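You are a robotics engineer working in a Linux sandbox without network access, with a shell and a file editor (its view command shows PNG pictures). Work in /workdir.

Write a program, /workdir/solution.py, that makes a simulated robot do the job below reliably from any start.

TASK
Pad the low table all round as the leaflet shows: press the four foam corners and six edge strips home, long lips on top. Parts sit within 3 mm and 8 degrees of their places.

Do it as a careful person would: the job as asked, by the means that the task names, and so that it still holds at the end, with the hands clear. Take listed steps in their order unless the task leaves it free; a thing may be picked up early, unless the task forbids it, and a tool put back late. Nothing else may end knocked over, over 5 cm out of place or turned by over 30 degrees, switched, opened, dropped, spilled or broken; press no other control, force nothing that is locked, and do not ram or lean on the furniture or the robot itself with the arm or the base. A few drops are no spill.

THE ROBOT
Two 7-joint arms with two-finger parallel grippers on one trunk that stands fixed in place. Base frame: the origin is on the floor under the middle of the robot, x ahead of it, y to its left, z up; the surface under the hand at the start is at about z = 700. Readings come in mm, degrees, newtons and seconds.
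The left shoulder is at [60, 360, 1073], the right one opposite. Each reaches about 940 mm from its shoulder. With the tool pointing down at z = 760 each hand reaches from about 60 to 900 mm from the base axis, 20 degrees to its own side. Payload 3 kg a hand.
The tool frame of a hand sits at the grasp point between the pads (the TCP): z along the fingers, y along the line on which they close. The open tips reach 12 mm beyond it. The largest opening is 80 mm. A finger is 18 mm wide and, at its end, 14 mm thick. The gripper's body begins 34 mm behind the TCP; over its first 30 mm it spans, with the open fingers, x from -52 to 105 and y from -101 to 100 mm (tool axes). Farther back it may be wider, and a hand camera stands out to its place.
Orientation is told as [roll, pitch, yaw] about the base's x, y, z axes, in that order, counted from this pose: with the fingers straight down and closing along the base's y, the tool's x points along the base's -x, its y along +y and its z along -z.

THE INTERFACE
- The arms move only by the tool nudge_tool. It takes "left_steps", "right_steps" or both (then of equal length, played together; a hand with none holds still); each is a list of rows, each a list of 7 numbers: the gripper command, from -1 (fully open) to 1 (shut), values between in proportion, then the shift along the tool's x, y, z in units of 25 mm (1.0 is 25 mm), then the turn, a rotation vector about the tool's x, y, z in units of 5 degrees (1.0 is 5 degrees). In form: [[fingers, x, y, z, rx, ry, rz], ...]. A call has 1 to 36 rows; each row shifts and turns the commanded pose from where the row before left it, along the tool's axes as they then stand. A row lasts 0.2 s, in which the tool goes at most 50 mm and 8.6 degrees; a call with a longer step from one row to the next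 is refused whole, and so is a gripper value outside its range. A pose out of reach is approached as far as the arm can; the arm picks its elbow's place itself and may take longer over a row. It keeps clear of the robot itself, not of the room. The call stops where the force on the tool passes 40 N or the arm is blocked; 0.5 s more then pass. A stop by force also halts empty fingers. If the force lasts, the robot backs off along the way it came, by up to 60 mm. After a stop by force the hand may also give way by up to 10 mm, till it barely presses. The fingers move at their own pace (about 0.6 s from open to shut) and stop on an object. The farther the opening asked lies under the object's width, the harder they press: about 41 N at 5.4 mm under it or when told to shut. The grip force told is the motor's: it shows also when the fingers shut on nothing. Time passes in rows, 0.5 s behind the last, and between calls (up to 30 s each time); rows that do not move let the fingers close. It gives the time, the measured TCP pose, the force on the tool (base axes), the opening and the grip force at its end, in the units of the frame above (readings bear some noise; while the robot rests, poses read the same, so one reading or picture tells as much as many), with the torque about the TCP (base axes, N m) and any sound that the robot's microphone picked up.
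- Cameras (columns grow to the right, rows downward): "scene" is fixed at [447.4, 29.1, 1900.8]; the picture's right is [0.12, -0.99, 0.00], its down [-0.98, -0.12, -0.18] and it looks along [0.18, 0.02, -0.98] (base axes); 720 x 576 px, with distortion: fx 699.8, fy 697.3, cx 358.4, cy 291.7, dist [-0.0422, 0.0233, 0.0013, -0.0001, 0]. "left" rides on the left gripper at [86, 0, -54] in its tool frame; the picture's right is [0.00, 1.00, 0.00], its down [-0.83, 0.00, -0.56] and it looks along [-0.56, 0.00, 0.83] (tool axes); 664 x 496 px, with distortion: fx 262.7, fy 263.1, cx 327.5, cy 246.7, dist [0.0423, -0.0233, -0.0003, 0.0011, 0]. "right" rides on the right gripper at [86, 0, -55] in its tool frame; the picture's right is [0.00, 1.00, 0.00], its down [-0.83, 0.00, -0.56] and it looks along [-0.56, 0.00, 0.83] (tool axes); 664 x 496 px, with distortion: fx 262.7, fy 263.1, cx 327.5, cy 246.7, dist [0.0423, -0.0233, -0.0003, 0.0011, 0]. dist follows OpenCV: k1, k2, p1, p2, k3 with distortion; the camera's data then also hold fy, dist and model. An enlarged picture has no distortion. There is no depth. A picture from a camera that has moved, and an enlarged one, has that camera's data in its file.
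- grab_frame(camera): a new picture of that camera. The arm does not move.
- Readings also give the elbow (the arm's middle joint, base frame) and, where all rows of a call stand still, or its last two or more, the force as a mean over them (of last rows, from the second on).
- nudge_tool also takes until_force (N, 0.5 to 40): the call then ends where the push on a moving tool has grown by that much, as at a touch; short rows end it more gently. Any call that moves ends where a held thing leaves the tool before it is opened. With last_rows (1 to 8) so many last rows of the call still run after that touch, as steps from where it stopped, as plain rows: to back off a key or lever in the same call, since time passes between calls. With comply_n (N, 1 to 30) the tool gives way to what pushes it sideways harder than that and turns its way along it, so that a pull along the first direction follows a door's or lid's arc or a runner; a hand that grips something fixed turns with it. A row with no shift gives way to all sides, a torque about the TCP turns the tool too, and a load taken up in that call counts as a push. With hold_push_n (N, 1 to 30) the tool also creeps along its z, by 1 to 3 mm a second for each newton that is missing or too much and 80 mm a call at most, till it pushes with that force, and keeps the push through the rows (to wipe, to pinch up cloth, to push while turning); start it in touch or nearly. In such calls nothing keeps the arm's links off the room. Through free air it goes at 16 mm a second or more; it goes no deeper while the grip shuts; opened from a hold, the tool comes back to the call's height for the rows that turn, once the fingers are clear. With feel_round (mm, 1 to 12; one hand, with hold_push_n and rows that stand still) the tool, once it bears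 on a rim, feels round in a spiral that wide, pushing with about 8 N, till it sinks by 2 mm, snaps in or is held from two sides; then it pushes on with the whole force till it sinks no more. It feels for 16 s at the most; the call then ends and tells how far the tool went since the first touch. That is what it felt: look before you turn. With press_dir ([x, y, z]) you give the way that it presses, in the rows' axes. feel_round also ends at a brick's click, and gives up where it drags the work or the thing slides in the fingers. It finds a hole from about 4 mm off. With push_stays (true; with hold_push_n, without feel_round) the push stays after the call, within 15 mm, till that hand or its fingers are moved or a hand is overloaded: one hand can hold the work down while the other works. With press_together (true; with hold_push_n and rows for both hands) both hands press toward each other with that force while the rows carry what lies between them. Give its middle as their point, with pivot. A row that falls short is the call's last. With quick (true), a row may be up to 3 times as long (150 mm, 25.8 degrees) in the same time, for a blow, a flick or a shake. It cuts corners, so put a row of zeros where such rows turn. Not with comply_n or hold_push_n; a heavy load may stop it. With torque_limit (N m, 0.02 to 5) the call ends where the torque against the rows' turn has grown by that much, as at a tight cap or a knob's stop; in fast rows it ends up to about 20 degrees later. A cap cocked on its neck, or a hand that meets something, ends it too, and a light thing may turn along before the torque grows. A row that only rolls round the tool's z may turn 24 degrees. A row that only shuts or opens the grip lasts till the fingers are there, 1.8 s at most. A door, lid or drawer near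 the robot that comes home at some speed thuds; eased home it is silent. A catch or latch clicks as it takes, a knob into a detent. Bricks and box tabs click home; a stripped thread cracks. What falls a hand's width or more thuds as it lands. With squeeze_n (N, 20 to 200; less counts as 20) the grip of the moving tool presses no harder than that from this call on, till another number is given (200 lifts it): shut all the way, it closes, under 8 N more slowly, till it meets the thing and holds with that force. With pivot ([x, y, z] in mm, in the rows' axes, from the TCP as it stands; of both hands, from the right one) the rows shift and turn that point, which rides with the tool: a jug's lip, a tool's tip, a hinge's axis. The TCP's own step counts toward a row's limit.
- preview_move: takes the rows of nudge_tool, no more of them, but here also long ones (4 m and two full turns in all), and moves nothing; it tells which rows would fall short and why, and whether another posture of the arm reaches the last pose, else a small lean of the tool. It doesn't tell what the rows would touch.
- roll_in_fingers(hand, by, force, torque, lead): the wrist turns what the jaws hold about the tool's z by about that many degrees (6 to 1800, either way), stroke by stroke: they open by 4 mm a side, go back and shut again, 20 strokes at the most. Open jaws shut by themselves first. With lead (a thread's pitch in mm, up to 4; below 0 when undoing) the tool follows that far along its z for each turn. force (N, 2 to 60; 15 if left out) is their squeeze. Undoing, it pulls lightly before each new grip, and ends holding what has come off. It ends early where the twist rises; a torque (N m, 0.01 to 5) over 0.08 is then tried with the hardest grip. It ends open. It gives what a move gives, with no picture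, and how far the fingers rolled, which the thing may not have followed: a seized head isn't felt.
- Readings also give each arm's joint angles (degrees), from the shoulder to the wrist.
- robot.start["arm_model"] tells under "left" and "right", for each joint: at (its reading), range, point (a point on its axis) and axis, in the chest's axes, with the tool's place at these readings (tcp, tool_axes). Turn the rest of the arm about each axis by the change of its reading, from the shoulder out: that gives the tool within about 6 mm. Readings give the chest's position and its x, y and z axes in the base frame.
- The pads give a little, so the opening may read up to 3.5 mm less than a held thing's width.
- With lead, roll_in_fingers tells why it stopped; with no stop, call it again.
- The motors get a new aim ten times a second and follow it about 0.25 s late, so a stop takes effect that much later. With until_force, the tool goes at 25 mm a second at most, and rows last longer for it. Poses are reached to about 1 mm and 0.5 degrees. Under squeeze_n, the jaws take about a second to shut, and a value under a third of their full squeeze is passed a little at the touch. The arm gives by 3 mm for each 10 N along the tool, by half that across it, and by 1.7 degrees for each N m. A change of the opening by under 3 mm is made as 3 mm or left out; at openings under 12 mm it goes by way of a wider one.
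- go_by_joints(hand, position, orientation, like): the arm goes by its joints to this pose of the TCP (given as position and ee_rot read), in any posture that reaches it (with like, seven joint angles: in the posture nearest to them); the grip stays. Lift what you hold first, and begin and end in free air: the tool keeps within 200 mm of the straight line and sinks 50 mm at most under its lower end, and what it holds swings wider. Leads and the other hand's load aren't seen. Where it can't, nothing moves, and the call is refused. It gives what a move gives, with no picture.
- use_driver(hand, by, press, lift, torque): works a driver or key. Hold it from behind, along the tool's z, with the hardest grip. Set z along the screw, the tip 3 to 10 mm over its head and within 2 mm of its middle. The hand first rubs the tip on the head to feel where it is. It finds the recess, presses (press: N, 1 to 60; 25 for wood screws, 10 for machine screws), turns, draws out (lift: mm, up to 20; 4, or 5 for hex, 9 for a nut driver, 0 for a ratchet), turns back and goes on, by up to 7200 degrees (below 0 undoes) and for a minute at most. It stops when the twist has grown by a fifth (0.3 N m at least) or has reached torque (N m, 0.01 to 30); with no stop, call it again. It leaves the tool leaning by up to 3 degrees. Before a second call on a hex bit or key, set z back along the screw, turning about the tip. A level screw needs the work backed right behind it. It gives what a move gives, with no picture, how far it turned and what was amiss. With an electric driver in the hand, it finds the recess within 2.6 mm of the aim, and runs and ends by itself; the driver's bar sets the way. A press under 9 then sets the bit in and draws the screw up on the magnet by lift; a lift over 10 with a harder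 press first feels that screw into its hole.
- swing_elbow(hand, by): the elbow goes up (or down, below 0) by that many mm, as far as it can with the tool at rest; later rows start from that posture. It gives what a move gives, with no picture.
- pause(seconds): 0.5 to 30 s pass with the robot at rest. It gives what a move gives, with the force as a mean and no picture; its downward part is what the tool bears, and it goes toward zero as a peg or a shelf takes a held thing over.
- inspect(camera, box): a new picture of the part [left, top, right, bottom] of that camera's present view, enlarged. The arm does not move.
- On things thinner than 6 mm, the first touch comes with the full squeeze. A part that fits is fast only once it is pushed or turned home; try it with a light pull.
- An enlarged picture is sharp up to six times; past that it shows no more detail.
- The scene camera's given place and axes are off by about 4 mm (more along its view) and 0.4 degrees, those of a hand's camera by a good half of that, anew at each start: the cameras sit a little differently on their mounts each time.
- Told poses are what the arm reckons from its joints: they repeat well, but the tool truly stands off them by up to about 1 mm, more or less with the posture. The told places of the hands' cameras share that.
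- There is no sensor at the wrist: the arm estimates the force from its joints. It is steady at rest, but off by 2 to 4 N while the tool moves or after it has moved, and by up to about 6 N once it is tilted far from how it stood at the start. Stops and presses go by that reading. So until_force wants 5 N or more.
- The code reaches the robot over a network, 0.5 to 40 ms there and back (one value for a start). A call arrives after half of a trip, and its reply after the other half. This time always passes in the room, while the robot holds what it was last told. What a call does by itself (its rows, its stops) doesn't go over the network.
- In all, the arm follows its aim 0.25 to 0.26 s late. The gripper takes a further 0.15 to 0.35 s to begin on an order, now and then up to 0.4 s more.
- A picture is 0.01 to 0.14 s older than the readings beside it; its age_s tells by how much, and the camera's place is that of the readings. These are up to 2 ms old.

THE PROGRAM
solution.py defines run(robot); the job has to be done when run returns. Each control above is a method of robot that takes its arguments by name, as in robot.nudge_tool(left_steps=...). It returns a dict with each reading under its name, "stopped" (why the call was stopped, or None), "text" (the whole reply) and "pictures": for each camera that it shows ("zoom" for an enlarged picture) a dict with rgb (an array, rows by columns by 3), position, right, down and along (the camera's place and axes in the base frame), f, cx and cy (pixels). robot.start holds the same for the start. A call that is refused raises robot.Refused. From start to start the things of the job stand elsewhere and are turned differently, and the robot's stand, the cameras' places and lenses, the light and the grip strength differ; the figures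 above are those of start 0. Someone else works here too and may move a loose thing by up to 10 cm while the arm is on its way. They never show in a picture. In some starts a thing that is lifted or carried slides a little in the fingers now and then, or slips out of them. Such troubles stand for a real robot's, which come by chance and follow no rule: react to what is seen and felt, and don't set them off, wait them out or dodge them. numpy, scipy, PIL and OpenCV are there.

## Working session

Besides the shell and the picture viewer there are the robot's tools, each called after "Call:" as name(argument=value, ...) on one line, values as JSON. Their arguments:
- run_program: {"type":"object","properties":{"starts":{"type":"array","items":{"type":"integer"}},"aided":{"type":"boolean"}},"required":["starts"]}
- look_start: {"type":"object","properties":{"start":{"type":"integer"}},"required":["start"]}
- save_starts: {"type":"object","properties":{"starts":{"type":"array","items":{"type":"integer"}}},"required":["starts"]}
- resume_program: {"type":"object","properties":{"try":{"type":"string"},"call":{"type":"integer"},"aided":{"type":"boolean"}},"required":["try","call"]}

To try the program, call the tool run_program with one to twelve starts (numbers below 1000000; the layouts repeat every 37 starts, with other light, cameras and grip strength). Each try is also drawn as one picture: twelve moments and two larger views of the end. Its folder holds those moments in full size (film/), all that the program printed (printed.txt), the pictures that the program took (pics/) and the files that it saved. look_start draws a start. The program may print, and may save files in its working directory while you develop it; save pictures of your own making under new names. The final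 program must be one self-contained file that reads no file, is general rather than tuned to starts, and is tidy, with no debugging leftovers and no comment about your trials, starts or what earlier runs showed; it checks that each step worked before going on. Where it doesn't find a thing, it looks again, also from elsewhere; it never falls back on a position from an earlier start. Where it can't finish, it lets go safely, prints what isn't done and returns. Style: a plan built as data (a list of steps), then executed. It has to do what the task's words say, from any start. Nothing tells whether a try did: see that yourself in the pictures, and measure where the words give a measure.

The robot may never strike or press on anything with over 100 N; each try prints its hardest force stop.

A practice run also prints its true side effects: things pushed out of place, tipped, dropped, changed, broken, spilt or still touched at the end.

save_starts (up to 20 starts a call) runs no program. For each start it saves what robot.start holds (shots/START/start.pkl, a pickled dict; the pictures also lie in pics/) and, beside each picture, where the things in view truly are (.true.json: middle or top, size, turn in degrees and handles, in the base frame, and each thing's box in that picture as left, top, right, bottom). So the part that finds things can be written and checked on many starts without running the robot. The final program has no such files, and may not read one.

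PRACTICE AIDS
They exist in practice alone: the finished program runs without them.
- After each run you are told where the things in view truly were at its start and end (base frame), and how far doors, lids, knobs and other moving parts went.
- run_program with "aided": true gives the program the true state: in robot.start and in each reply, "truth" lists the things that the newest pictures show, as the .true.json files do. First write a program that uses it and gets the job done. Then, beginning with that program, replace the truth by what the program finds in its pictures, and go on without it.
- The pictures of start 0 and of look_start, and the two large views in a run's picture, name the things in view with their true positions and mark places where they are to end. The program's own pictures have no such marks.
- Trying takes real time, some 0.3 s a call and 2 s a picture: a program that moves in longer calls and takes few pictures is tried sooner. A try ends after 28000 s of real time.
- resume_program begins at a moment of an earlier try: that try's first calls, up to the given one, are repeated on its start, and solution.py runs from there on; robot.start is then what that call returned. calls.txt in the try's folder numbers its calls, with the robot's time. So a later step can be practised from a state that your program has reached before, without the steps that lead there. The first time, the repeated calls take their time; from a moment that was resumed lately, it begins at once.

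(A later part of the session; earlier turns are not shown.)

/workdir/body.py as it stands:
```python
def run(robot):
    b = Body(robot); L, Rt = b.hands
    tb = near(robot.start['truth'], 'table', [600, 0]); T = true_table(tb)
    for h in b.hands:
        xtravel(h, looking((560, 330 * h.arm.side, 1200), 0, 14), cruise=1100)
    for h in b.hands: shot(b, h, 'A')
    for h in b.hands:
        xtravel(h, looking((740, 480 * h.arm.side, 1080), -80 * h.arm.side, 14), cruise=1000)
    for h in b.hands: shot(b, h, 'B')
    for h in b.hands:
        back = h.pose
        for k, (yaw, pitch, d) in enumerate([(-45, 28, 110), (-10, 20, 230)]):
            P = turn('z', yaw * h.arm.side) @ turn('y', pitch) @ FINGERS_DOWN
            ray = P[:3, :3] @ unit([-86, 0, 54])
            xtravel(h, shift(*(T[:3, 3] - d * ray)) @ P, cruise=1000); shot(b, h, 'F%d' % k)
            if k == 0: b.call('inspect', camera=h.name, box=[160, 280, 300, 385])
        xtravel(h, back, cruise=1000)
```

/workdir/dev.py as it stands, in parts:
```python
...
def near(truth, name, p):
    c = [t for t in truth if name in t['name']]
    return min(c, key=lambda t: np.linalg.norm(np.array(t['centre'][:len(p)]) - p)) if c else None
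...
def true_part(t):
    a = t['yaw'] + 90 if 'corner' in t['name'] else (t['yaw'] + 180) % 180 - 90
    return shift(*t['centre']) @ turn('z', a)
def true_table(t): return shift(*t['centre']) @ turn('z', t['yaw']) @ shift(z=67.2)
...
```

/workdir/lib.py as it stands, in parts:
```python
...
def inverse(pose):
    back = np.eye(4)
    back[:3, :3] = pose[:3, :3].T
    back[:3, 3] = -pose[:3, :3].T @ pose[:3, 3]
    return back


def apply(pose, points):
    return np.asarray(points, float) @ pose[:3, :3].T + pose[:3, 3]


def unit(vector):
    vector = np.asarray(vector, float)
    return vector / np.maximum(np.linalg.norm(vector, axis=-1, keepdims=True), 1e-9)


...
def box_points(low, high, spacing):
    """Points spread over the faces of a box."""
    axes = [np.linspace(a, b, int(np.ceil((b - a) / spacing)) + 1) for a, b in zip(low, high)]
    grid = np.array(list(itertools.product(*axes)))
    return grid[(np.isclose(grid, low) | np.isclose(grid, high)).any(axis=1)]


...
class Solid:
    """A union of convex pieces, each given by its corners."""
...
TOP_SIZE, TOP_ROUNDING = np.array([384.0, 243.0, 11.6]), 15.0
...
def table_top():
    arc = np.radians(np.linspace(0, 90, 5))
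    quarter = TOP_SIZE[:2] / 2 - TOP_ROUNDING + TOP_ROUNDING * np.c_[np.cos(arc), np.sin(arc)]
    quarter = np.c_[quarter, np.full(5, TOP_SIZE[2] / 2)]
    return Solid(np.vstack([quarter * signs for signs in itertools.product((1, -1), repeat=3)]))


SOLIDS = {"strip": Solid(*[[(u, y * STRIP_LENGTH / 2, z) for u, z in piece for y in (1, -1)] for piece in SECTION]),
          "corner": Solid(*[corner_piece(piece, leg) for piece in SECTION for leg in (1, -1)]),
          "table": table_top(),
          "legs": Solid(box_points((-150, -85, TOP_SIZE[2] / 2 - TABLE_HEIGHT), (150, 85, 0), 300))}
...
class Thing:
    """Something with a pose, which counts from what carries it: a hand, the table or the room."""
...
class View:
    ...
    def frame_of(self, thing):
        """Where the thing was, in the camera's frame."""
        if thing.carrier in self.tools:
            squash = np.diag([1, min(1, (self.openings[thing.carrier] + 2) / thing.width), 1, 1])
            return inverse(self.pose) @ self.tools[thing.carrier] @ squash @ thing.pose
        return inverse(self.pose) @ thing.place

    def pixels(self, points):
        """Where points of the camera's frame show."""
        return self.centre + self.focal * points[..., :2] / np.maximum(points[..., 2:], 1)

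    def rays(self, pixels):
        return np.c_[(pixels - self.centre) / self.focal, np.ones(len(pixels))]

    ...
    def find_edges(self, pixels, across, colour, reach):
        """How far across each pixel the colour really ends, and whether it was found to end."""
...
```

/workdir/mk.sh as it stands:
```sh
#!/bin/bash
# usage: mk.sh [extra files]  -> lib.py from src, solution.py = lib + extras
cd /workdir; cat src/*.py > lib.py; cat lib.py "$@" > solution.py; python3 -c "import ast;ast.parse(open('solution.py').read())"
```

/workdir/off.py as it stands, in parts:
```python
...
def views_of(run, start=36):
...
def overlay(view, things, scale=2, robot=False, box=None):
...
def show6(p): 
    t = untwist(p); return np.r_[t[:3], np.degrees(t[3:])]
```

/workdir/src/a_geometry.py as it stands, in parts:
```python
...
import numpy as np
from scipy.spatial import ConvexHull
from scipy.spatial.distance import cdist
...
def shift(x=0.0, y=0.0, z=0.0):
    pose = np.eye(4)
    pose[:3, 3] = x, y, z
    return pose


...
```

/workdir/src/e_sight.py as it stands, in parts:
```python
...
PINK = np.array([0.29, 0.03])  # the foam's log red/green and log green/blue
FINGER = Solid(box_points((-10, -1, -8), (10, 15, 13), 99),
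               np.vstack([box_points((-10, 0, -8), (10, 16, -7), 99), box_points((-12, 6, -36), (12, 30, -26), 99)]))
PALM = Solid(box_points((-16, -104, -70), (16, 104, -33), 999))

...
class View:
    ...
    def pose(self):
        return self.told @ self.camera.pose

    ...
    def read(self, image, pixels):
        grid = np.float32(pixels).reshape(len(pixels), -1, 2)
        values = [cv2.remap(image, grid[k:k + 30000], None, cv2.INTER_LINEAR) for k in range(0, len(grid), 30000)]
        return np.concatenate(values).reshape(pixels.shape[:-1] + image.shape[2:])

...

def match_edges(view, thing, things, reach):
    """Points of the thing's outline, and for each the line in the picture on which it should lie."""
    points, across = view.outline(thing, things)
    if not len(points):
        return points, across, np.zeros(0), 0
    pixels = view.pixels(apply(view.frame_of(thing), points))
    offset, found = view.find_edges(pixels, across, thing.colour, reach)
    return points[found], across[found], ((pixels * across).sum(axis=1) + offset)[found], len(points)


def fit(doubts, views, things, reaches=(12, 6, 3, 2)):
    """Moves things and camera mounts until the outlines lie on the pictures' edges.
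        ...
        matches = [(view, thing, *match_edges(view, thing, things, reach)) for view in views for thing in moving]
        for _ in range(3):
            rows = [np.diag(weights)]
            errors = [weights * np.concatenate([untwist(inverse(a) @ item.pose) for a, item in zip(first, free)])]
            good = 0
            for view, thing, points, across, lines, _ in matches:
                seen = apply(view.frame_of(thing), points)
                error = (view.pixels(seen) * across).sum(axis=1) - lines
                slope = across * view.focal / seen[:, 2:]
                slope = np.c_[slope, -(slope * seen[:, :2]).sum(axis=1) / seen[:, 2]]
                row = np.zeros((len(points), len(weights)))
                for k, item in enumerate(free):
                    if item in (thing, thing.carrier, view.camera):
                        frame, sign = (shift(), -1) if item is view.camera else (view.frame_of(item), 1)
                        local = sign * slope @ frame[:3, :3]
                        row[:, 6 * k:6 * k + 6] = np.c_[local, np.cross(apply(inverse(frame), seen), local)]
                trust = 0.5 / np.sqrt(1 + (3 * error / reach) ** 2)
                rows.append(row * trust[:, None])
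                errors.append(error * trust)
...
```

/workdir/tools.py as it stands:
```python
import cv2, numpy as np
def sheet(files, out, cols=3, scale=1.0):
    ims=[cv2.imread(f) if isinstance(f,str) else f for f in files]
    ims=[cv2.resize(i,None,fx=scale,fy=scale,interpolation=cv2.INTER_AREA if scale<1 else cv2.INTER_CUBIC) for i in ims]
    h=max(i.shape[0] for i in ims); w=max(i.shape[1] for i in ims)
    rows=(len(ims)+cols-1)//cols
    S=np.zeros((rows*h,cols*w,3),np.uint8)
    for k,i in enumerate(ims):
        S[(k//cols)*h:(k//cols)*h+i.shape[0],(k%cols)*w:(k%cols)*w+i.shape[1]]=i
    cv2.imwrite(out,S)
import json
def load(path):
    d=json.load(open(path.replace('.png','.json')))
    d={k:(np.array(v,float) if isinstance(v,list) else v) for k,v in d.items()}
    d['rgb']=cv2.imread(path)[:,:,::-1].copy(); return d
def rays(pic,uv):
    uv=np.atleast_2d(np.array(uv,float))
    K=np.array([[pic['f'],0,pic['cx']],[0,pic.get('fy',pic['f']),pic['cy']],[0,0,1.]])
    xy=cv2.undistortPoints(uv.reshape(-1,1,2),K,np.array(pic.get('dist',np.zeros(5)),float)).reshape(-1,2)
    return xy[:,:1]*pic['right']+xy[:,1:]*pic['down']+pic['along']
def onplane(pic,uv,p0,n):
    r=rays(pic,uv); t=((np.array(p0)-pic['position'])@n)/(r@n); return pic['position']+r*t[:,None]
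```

View /workdir/pics/a.png

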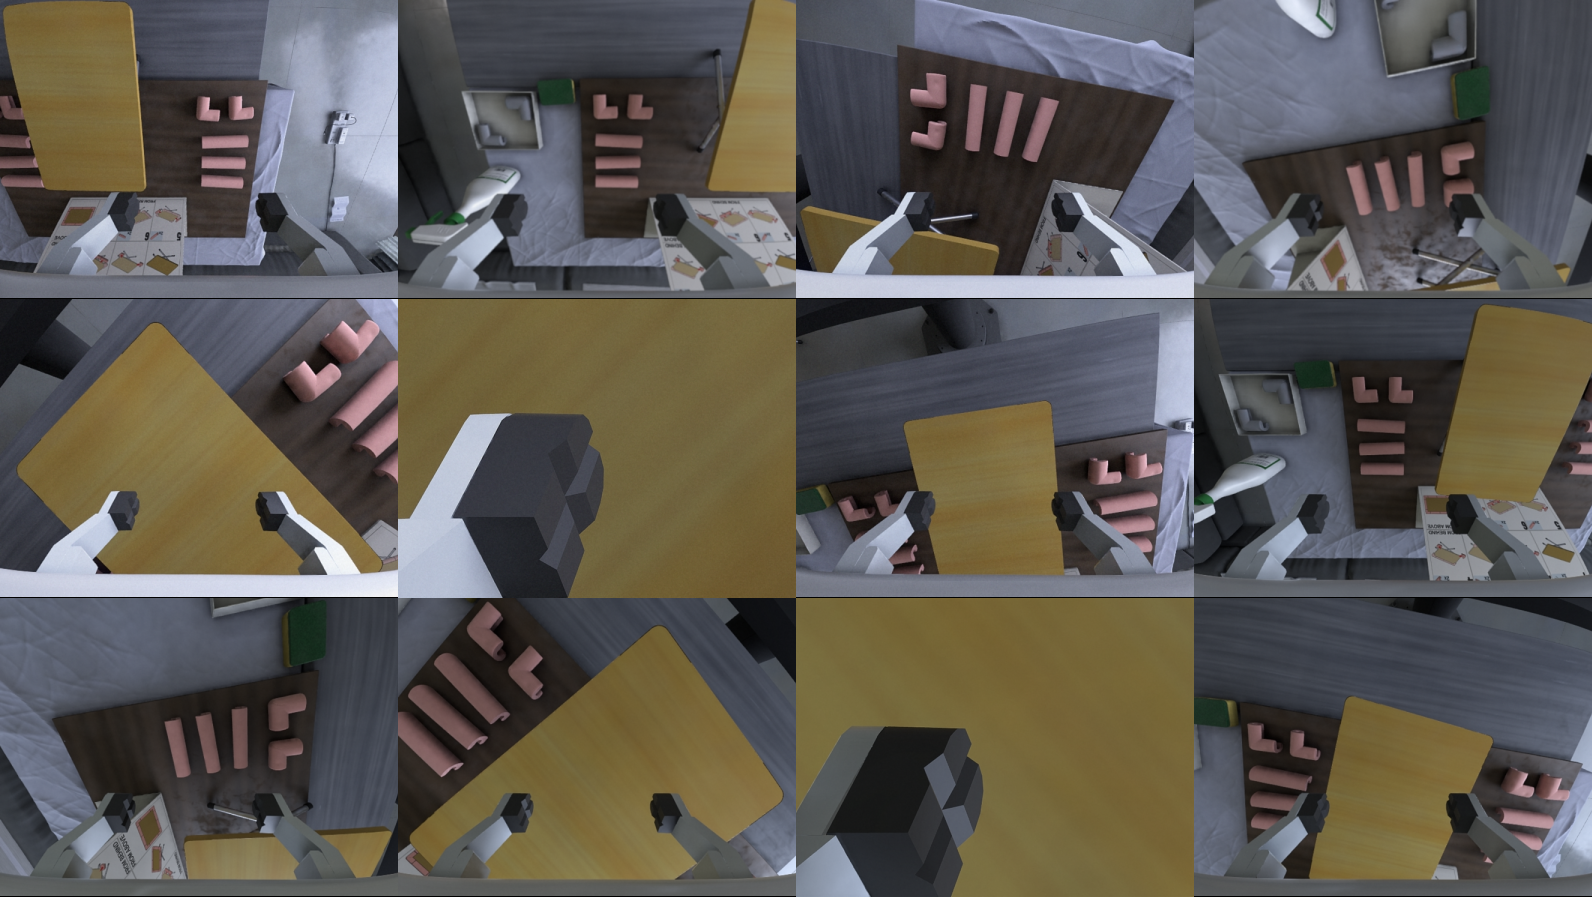

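```bash
cd /workdir; cat > t7.py <<'EOF'
from off import *
np.set_printoptions(precision=2)
im=np.zeros((700,900,3),'u1'); res=[]
for s in (0,2,12,28,30,33):
    S,b,cams=views_of(f'runs/018_start{s}',s)
    for sh in S:
        if sh['tag']!='F0': continue
        v=sh['view']; h=sh['hand']; tool=inverse(v.told)@v.tools[h]; C=inverse(tool)
        # sample on the plane x=9
        def edge(P,n,reach=14):
            px=v.pixels(apply(tool,P)); ac=unit(v.pixels(apply(tool,P+0.1*n))-px)
            off,f=v.find_edges(px,ac,'yellow',reach); r=v.rays(px+off[:,None]*ac)@C[:3,:3].T
            return (C[:3,3]+r*((9-C[0,3])/r[:,:1]))[f]
        out={}
        for sg in (1,-1):
            tip=edge(np.array([(9,sg*y,12.) for y in np.linspace(45,50,6)]),np.array([0,0,-1.]))
            outer=edge(np.array([(9,sg*(54-0.3*(z-12)),z) for z in np.linspace(10,-30,41)]),np.array([0,-sg,-.3]))
            out[sg]=(tip,outer)
        z0=np.mean([np.median(out[g][0][:,2]) for g in out])
        yy=[np.median(out[g][1][:10,1]+g*0.3*(out[g][1][:10,2]-z0)) for g in (1,-1)]
        res.append([z0,np.median(out[1][0][:,2])-np.median(out[-1][0][:,2]),(yy[0]+yy[1])/2,(yy[0]-yy[1])/2,v.openings[h]]); print(s,h.name,np.array(res[-1]),C[:3,3])
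        col=tuple(int(c) for c in np.random.randint(80,255,3))
        for g in out:
            for p in np.vstack(out[g]):
                y=g*(p[1]-res[-1][2])*53.3/res[-1][3]; z=(p[2]-z0)*53.3/res[-1][3]+12
                cv2.circle(im,(int((y-35)*14),int((16-z)*14)),1,col,-1)
print(np.mean(res,0),np.std(res,0))
for y in range(35,100,5): cv2.line(im,((y-35)*14,0),((y-35)*14,700),(60,60,60)); cv2.putText(im,str(y),((y-35)*14,12),0,.4,(255,255,255))
for z in range(-30,16,5): cv2.line(im,(0,(16-z)*14),(900,(16-z)*14),(60,60,60)); cv2.putText(im,str(z),(0,(16-z)*14),0,.4,(255,255,255))
cv2.imwrite('pics/a.png',im)
EOF
./mk.sh dev.py body.py; python3 t7.py
```

```text
0 left [ 9.87 -0.28  0.95 50.61 80.  ] [ 85.04   0.44 -54.79]
0 right [ 9.28  0.14 -3.22 55.6  80.  ] [ 86.13  -0.39 -55.02]
2 left [ 8.79 -0.34  0.21 53.74 79.9 ] [ 84.65  -0.86 -54.86]
2 right [ 9.57  0.38 -1.94 56.19 79.9 ] [ 86.46   0.44 -55.18]
12 left [ 8.09  0.24  0.61 50.86 80.  ] [ 84.71   0.4  -55.21]
12 right [11.17 -0.18 -0.07 55.21 80.  ] [ 86.14  -0.27 -54.97]
28 left [ 9.54  0.5  -3.04 51.38 80.  ] [ 84.61  -0.96 -54.71]
28 right [ 9.76  0.7  -1.65 54.81 80.  ] [ 86.3    0.35 -54.91]
30 left [ 8.44  0.07 -1.12 53.88 80.  ] [ 85.94  -1.2  -54.79]
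33 left [ 8.03 -0.3   0.15 51.29 80.1 ] [ 85.5    1.15 -54.9 ]
33 right [ 8.13 -0.22 -2.33 51.13 80.1 ] [ 86.13  -0.51 -55.06]
[ 9.15  0.06 -1.04 53.15 80.  ] [0.92 0.34 1.42 2.03 0.06]
```

View /workdir/pics/a.png

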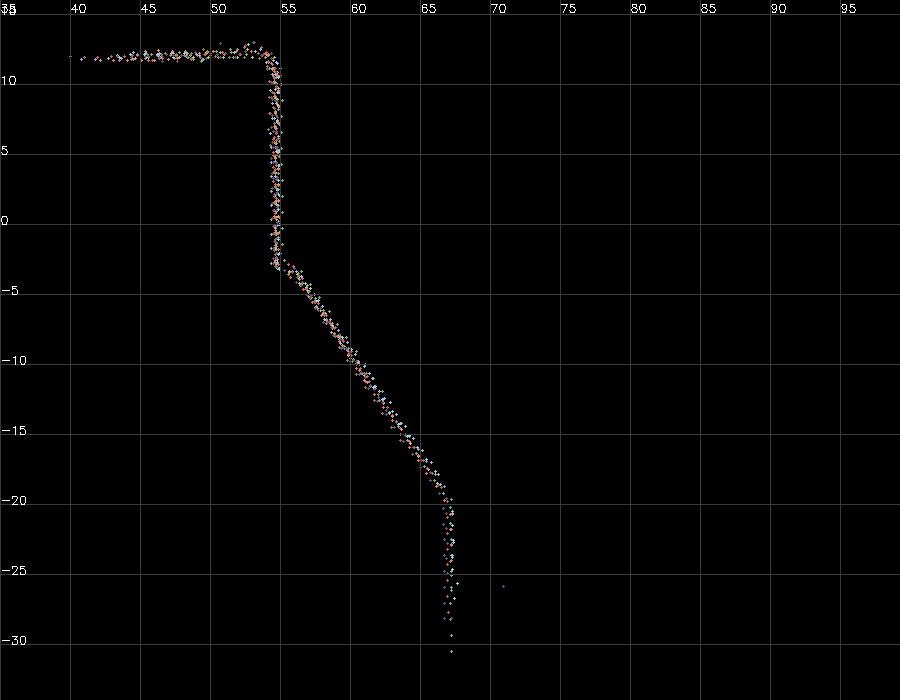

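```bash
cd /workdir; cat >> src/e_sight.py <<'EOF'


# Straight pieces of the outline of a wide open finger, on the face that the camera sees (tool y, z).
FINGER_OUTLINE = [((44.0, 9.2), (52.5, 9.2)), ((54.5, 7.0), (54.5, -4.5)), ((56.8, -8.4), (66.0, -21.4))]


def align_camera(view):
    """Finds where a hand's camera sits from the open fingers against the table's top; tells whether they fit."""
    ends = np.array([[(9.0, side * y, z) for y, z in line] for line in FINGER_OUTLINE for side in (1, -1)])
    points = np.linspace(ends[:, 0], ends[:, 1], 10).reshape(-1, 3)
    inward = np.cross(np.tile(unit(ends[:, 1] - ends[:, 0]), (10, 1)), (1, 0, 0)) * np.sign(points[:, 1:2])
    for reach in (18, 18, 8, 3, 2):
        tool = inverse(view.pose) @ view.tools[view.owner]
        seen = apply(tool, points)
        pixels = view.pixels(seen)
        along = unit(view.pixels(apply(tool, points + 0.1 * np.cross(inward, (1, 0, 0)))) - pixels)
        across = along @ [[0, 1], [-1, 0]]
        across *= np.sign(((view.pixels(apply(tool, points + 0.1 * inward)) - pixels) * across).sum(axis=1))[:, None]
        offset, found = view.find_edges(pixels, across, "yellow", reach)
        slope = pixel_slope(view, seen, across)
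        step = least_squares(lambda x: np.r_[(slope @ x + offset)[found], x / 20], np.zeros(3), loss="soft_l1").x
        view.camera.pose = view.camera.pose @ shift(*step)
    return (found & (np.abs(offset) < 1)).mean() > 0.7
EOF
python3 - <<'EOF'
s=open('src/e_sight.py').read()
s=s.replace('''                slope = across * view.focal / seen[:, 2:]
                slope = np.c_[slope, -(slope * seen[:, :2]).sum(axis=1) / seen[:, 2]]
''','''                slope = pixel_slope(view, seen, across)
''')
s=s.replace('''def match_edges(''','''def pixel_slope(view, seen, across):
    """How many pixels each point goes across its edge for a millimetre along each of the camera's axes."""
    slope = across * view.focal / seen[:, 2:]
    return np.c_[slope, -(slope * seen[:, :2]).sum(axis=1) / seen[:, 2]]


def match_edges(''')
s=s.replace('''FINGER = Solid(box_points((-10, -1, -8), (10, 15, 13), 99),
               np.vstack([box_points((-10, 0, -8), (10, 16, -7), 99), box_points((-12, 6, -36), (12, 30, -26), 99)]))
PALM = Solid(box_points((-16, -104, -70), (16, 104, -33), 999))''','''FINGER = Solid(box_points((-9.5, -0.5, -8), (9.5, 15, 10), 99),
               np.vstack([box_points((-10, 4, -8), (10, 16, -5), 99), box_points((-11, 8, -36), (11, 28, -22), 99)]))
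PALM = Solid(box_points((-14, -104, -70), (14, 104, -34), 999))''')
open('src/e_sight.py','w').write(s)
EOF
sed -i 's/^from scipy.spatial import ConvexHull/from scipy.optimize import least_squares, linear_sum_assignment\nfrom scipy.spatial import ConvexHull/' src/a_geometry.py
cat > t8.py <<'EOF'
from off import *
np.set_printoptions(precision=2)
def truth_things(sh):
    T=sh['reading']['truth']; return T
for s in (0,2,12,28,30,33):
    S,b,cams=views_of(f'runs/018_start{s}',s)
    T=[t for sh in S for t in sh['reading']['truth']]; T=list({(t['name'],tuple(t['centre'])):t for t in T}.values())
    tt=near(T,'table',[600,0]); tb=Thing('table',true_table(tt)); T0=tb.pose
    G=[Thing('corner' if 'corner' in t['name'] else 'strip',true_part(t)) for t in T if 'foam' in t['name']]; G0=[g.pose for g in G]
    for h in b.hands:
        V={sh['tag']:sh['view'] for sh in S if sh['hand'] is h}
        if 'F0' not in V: continue
        ok=align_camera(V['F0']); c=cams[h.name].pose[:3,3].copy()
        tb.pose=T0
        r=fit({tb:[30,30,30,8,8,8]},list(V.values()),[tb]+G,(25,12,6,3,2)); d=show6(inverse(T0)@tb.pose)
        r2=fit({tb:[30,30,30,8,8,8],cams[h.name]:[.3,.3,.3,.3,.3,.3]},list(V.values()),[tb]+G,(3,2,2)); d2=show6(inverse(T0)@tb.pose)
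        E=[]
        for g,g0 in zip(G,G0):
            if g0[1,3]*h.arm.side<0: continue
            g.pose=g0; q=fit({g:[8,8,8,1,1,5]},list(V.values()),[tb]+G,(4,2)); E.append(np.r_[(g.pose-g0)[:3,3],q[0]]); g.pose=g0
        print(s,h.name[0],ok,c,'tilt',tt['tilt'],round(r[0],2),d[:3],'|',round(r2[0],2),d2,show6(cams[h.name].pose)[3:],'G',np.mean(E,0))
EOF
./mk.sh dev.py body.py; python3 t8.py
```

```text
0 l True [-0.81 -0.71 -4.56] tilt 3 0.71 [-6.84  4.38  3.37] | 0.72 [-6.21  3.46  4.56 -2.16 -3.31 -0.34] [-0.13 -0.13 -0.15] G [ 0.47 -1.13  1.95  0.74]
0 r True [3.2  1.39 4.12] tilt 3 0.71 [-7.85 -4.09  5.1 ] | 0.71 [-8.08 -4.57  4.59  2.21 -3.52 -0.07] [-0.01 -0.13 -0.24] G [ 0.82 -0.41  1.85  0.78]
2 l True [-0.1   0.21  1.5 ] tilt 0 0.56 [3.77 3.21 4.57] | 0.64 [ 3.71  2.38  5.59 -1.2   1.12  0.3 ] [-0.15 -0.05 -0.36] G [ 0.07 -0.45  0.09  0.93]
2 r True [1.61 1.81 4.78] tilt 0 0.6 [-3.33  2.53  5.11] | 0.58 [-3.49  2.1   4.97 -0.39 -0.97 -0.3 ] [-0.05 -0.12  0.09] G [ 1.29 -1.14  1.7   0.87]
12 l True [-0.57 -1.7  -2.98] tilt 5 0.69 [-7.21 -1.32  3.39] | 0.76 [-6.15 -2.03  3.23  2.5  -2.83  0.32] [-0.23 -0.06  0.24] G [ 1.12 -0.81  1.65  0.94]
12 r True [0.13 2.31 2.49] tilt 5 0.6 [ -7.31 -10.34   5.66] | 0.66 [-6.67 -9.63  4.25  6.38 -2.65  0.54] [-0.25  0.09 -0.3 ] G [-0.54  0.88  3.5   0.77]
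28 l True [ 3.09 -0.64 -3.07] tilt 6 0.54 [ 2.26 12.38  3.42] | 0.68 [ 1.47 10.96  4.53 -7.32  1.14  0.17] [-0.26 -0.06 -0.23] G [-0.97 -1.6  -0.75  0.9 ]
28 r True [1.64 1.21 2.46] tilt 6 0.53 [-4.05 11.38  3.63] | 0.67 [-1.36 10.85  4.43 -7.07  0.29  0.14] [-0.14  0.19  0.4 ] G [-1.54 -1.52  2.46  0.85]
30 l True [1.23 0.04 1.94] tilt 0 0.53 [ 3.57 -4.05  4.21] | 0.64 [ 0.82 -2.85  5.24  1.53  0.11  0.49] [-0.37 -0.11 -0.25] G [-2.5  -3.37  2.74  0.79]
33 l True [ 0.03 -1.65 -2.41] tilt 0 0.7 [ 4.09 -2.04  4.69] | 0.72 [ 3.27 -2.01  4.97  2.27  0.4   0.14] [-0.17  0.03 -0.11] G [ 0.47 -3.78  2.16  0.72]
33 r True [ 2.63 -1.73 -3.27] tilt 0 0.61 [3.13 4.1  5.51] | 0.57 [ 1.61  3.61  5.47 -1.22  0.31  0.37] [-0.18 -0.01 -0.07] G [0.08 0.07 1.77 0.94]
```

```bash
cd /workdir; cat > t9.py <<'EOF'
from off import *
import lib
np.set_printoptions(precision=2)
D=[]
for s in (0,2,12,28,30,33):
    S,b,cams=views_of(f'runs/018_start{s}',s)
    T=[t for sh in S for t in sh['reading']['truth']]; T=list({(t['name'],tuple(t['centre'])):t for t in T}.values())
    tt=near(T,'table',[600,0]); 
    for h in b.hands:
        V={sh['tag']:sh['view'] for sh in S if sh['hand'] is h}
        if 'F0' not in V: continue
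        align_camera(V['F0']); tb=Thing('table',true_table(tt)); fit({tb:[30,30,30,8,8,8]},list(V.values()),[tb],(25,12,6)); D.append((s,h,V,tb,tt,cams[h.name],cams[h.name].pose))
def score(x,verbose=False):
    lib.TOP_SIZE[:]=x[:3]; lib.TOP_ROUNDING=x[3]; lib.SOLIDS['table']=table_top(); out=[]
    for s,h,V,tb,tt,cam,c0 in D:
        cam.pose=c0
        r=fit({tb:[30,30,30,8,8,8],cam:[.3,.3,.3,.3,.3,.3]},list(V.values()),[tb],(5,3))
        e=[]
        for v in V.values():
            p,a,l,n=match_edges(v,tb,[tb],3); e.append((v.pixels(apply(v.frame_of(tb),p))*a).sum(1)-l)
        e=np.concatenate(e); out.append(np.mean(np.minimum(e**2,2)))
        if verbose: print(s,h.name[0],tt['tilt'],round(r[0],2),round(out[-1]**.5,2),show6(inverse(true_table(tt))@tb.pose),show6(cam.pose),np.round(e.mean(),2))
    return np.mean(out)
x=np.array([389,248,11.6,15.]); best=score(x)
for step in (2,1,0.5):
    for k in range(4):
        for sg in (1,-1):
            while True:
                y=x.copy(); y[k]+=sg*step; v=score(y)
                if v<best: x,best=y,v
                else: break
    print(x,best)
score(x,True)
s,h,V,tb,*_=D[2]
sheet([overlay(v,[tb],1,True) for v in V.values()],'pics/a.png',2,1)
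EOF
time python3 t9.py
```

```text
[391.  250.   11.6  13. ] 0.27304728907041126
[391.  250.   11.6  13. ] 0.27304728907041126
[391.  250.5  11.6  13. ] 0.26822828454192726
0 l 3 0.98 0.44 [-2.82  0.22  1.41 -0.29 -3.27 -0.16] [-0.75 -0.53 -4.49 -0.07 -0.05 -0.3 ] -0.06
0 r 3 0.97 0.45 [-4.33 -0.08  1.7   0.06 -3.27 -0.43] [ 3.28  1.49  4.14 -0.1   0.    0.01] 0.06
2 l 0 0.9 0.59 [-0.06 -0.64  1.29  0.01  0.24  0.05] [-0.15  0.25  1.52 -0.12 -0.08 -0.26] 0.06
2 r 0 0.78 0.72 [-1.45 -0.09  0.25  0.32  0.11 -0.27] [ 1.58  1.73  4.78  0.26 -0.1   0.2 ] 0.23
12 l 5 0.98 0.44 [-2.39 -5.51  0.33  4.31 -2.74  0.53] [-0.44 -1.44 -2.92 -0.24 -0.06  0.03] -0.04
12 r 5 0.95 0.45 [-3.65 -6.01  1.12  4.33 -2.56  0.34] [ 0.13  2.34  2.49 -0.15  0.04 -0.13] -0.05
28 l 6 0.98 0.45 [-0.93  7.04  0.66 -6.09  0.46  0.01] [ 3.08 -0.71 -3.1  -0.33  0.09 -0.06] 0.1
28 r 6 0.87 0.52 [-1.44  7.32 -0.44 -5.84  0.53 -0.27] [1.77 1.15 2.46 0.04 0.15 0.64] 0.12
30 l 0 0.96 0.49 [ 1.57 -0.63 -0.51  0.26 -0.15  0.06] [ 0.98 -0.07  2.07  0.09  0.01  0.08] -0.06
33 l 0 0.96 0.45 [0.5  0.67 0.94 0.35 0.15 0.26] [ 0.17 -1.57 -2.44  0.03  0.16 -0.21] -0.01
33 r 0 0.87 0.61 [-0.3   0.82  0.64  0.17 -0.05  0.46] [ 2.56 -1.72 -3.23 -0.1  -0.14 -0.17] 0.24
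real	0m12.569s
user	0m13.220s
sys	0m0.796s
```

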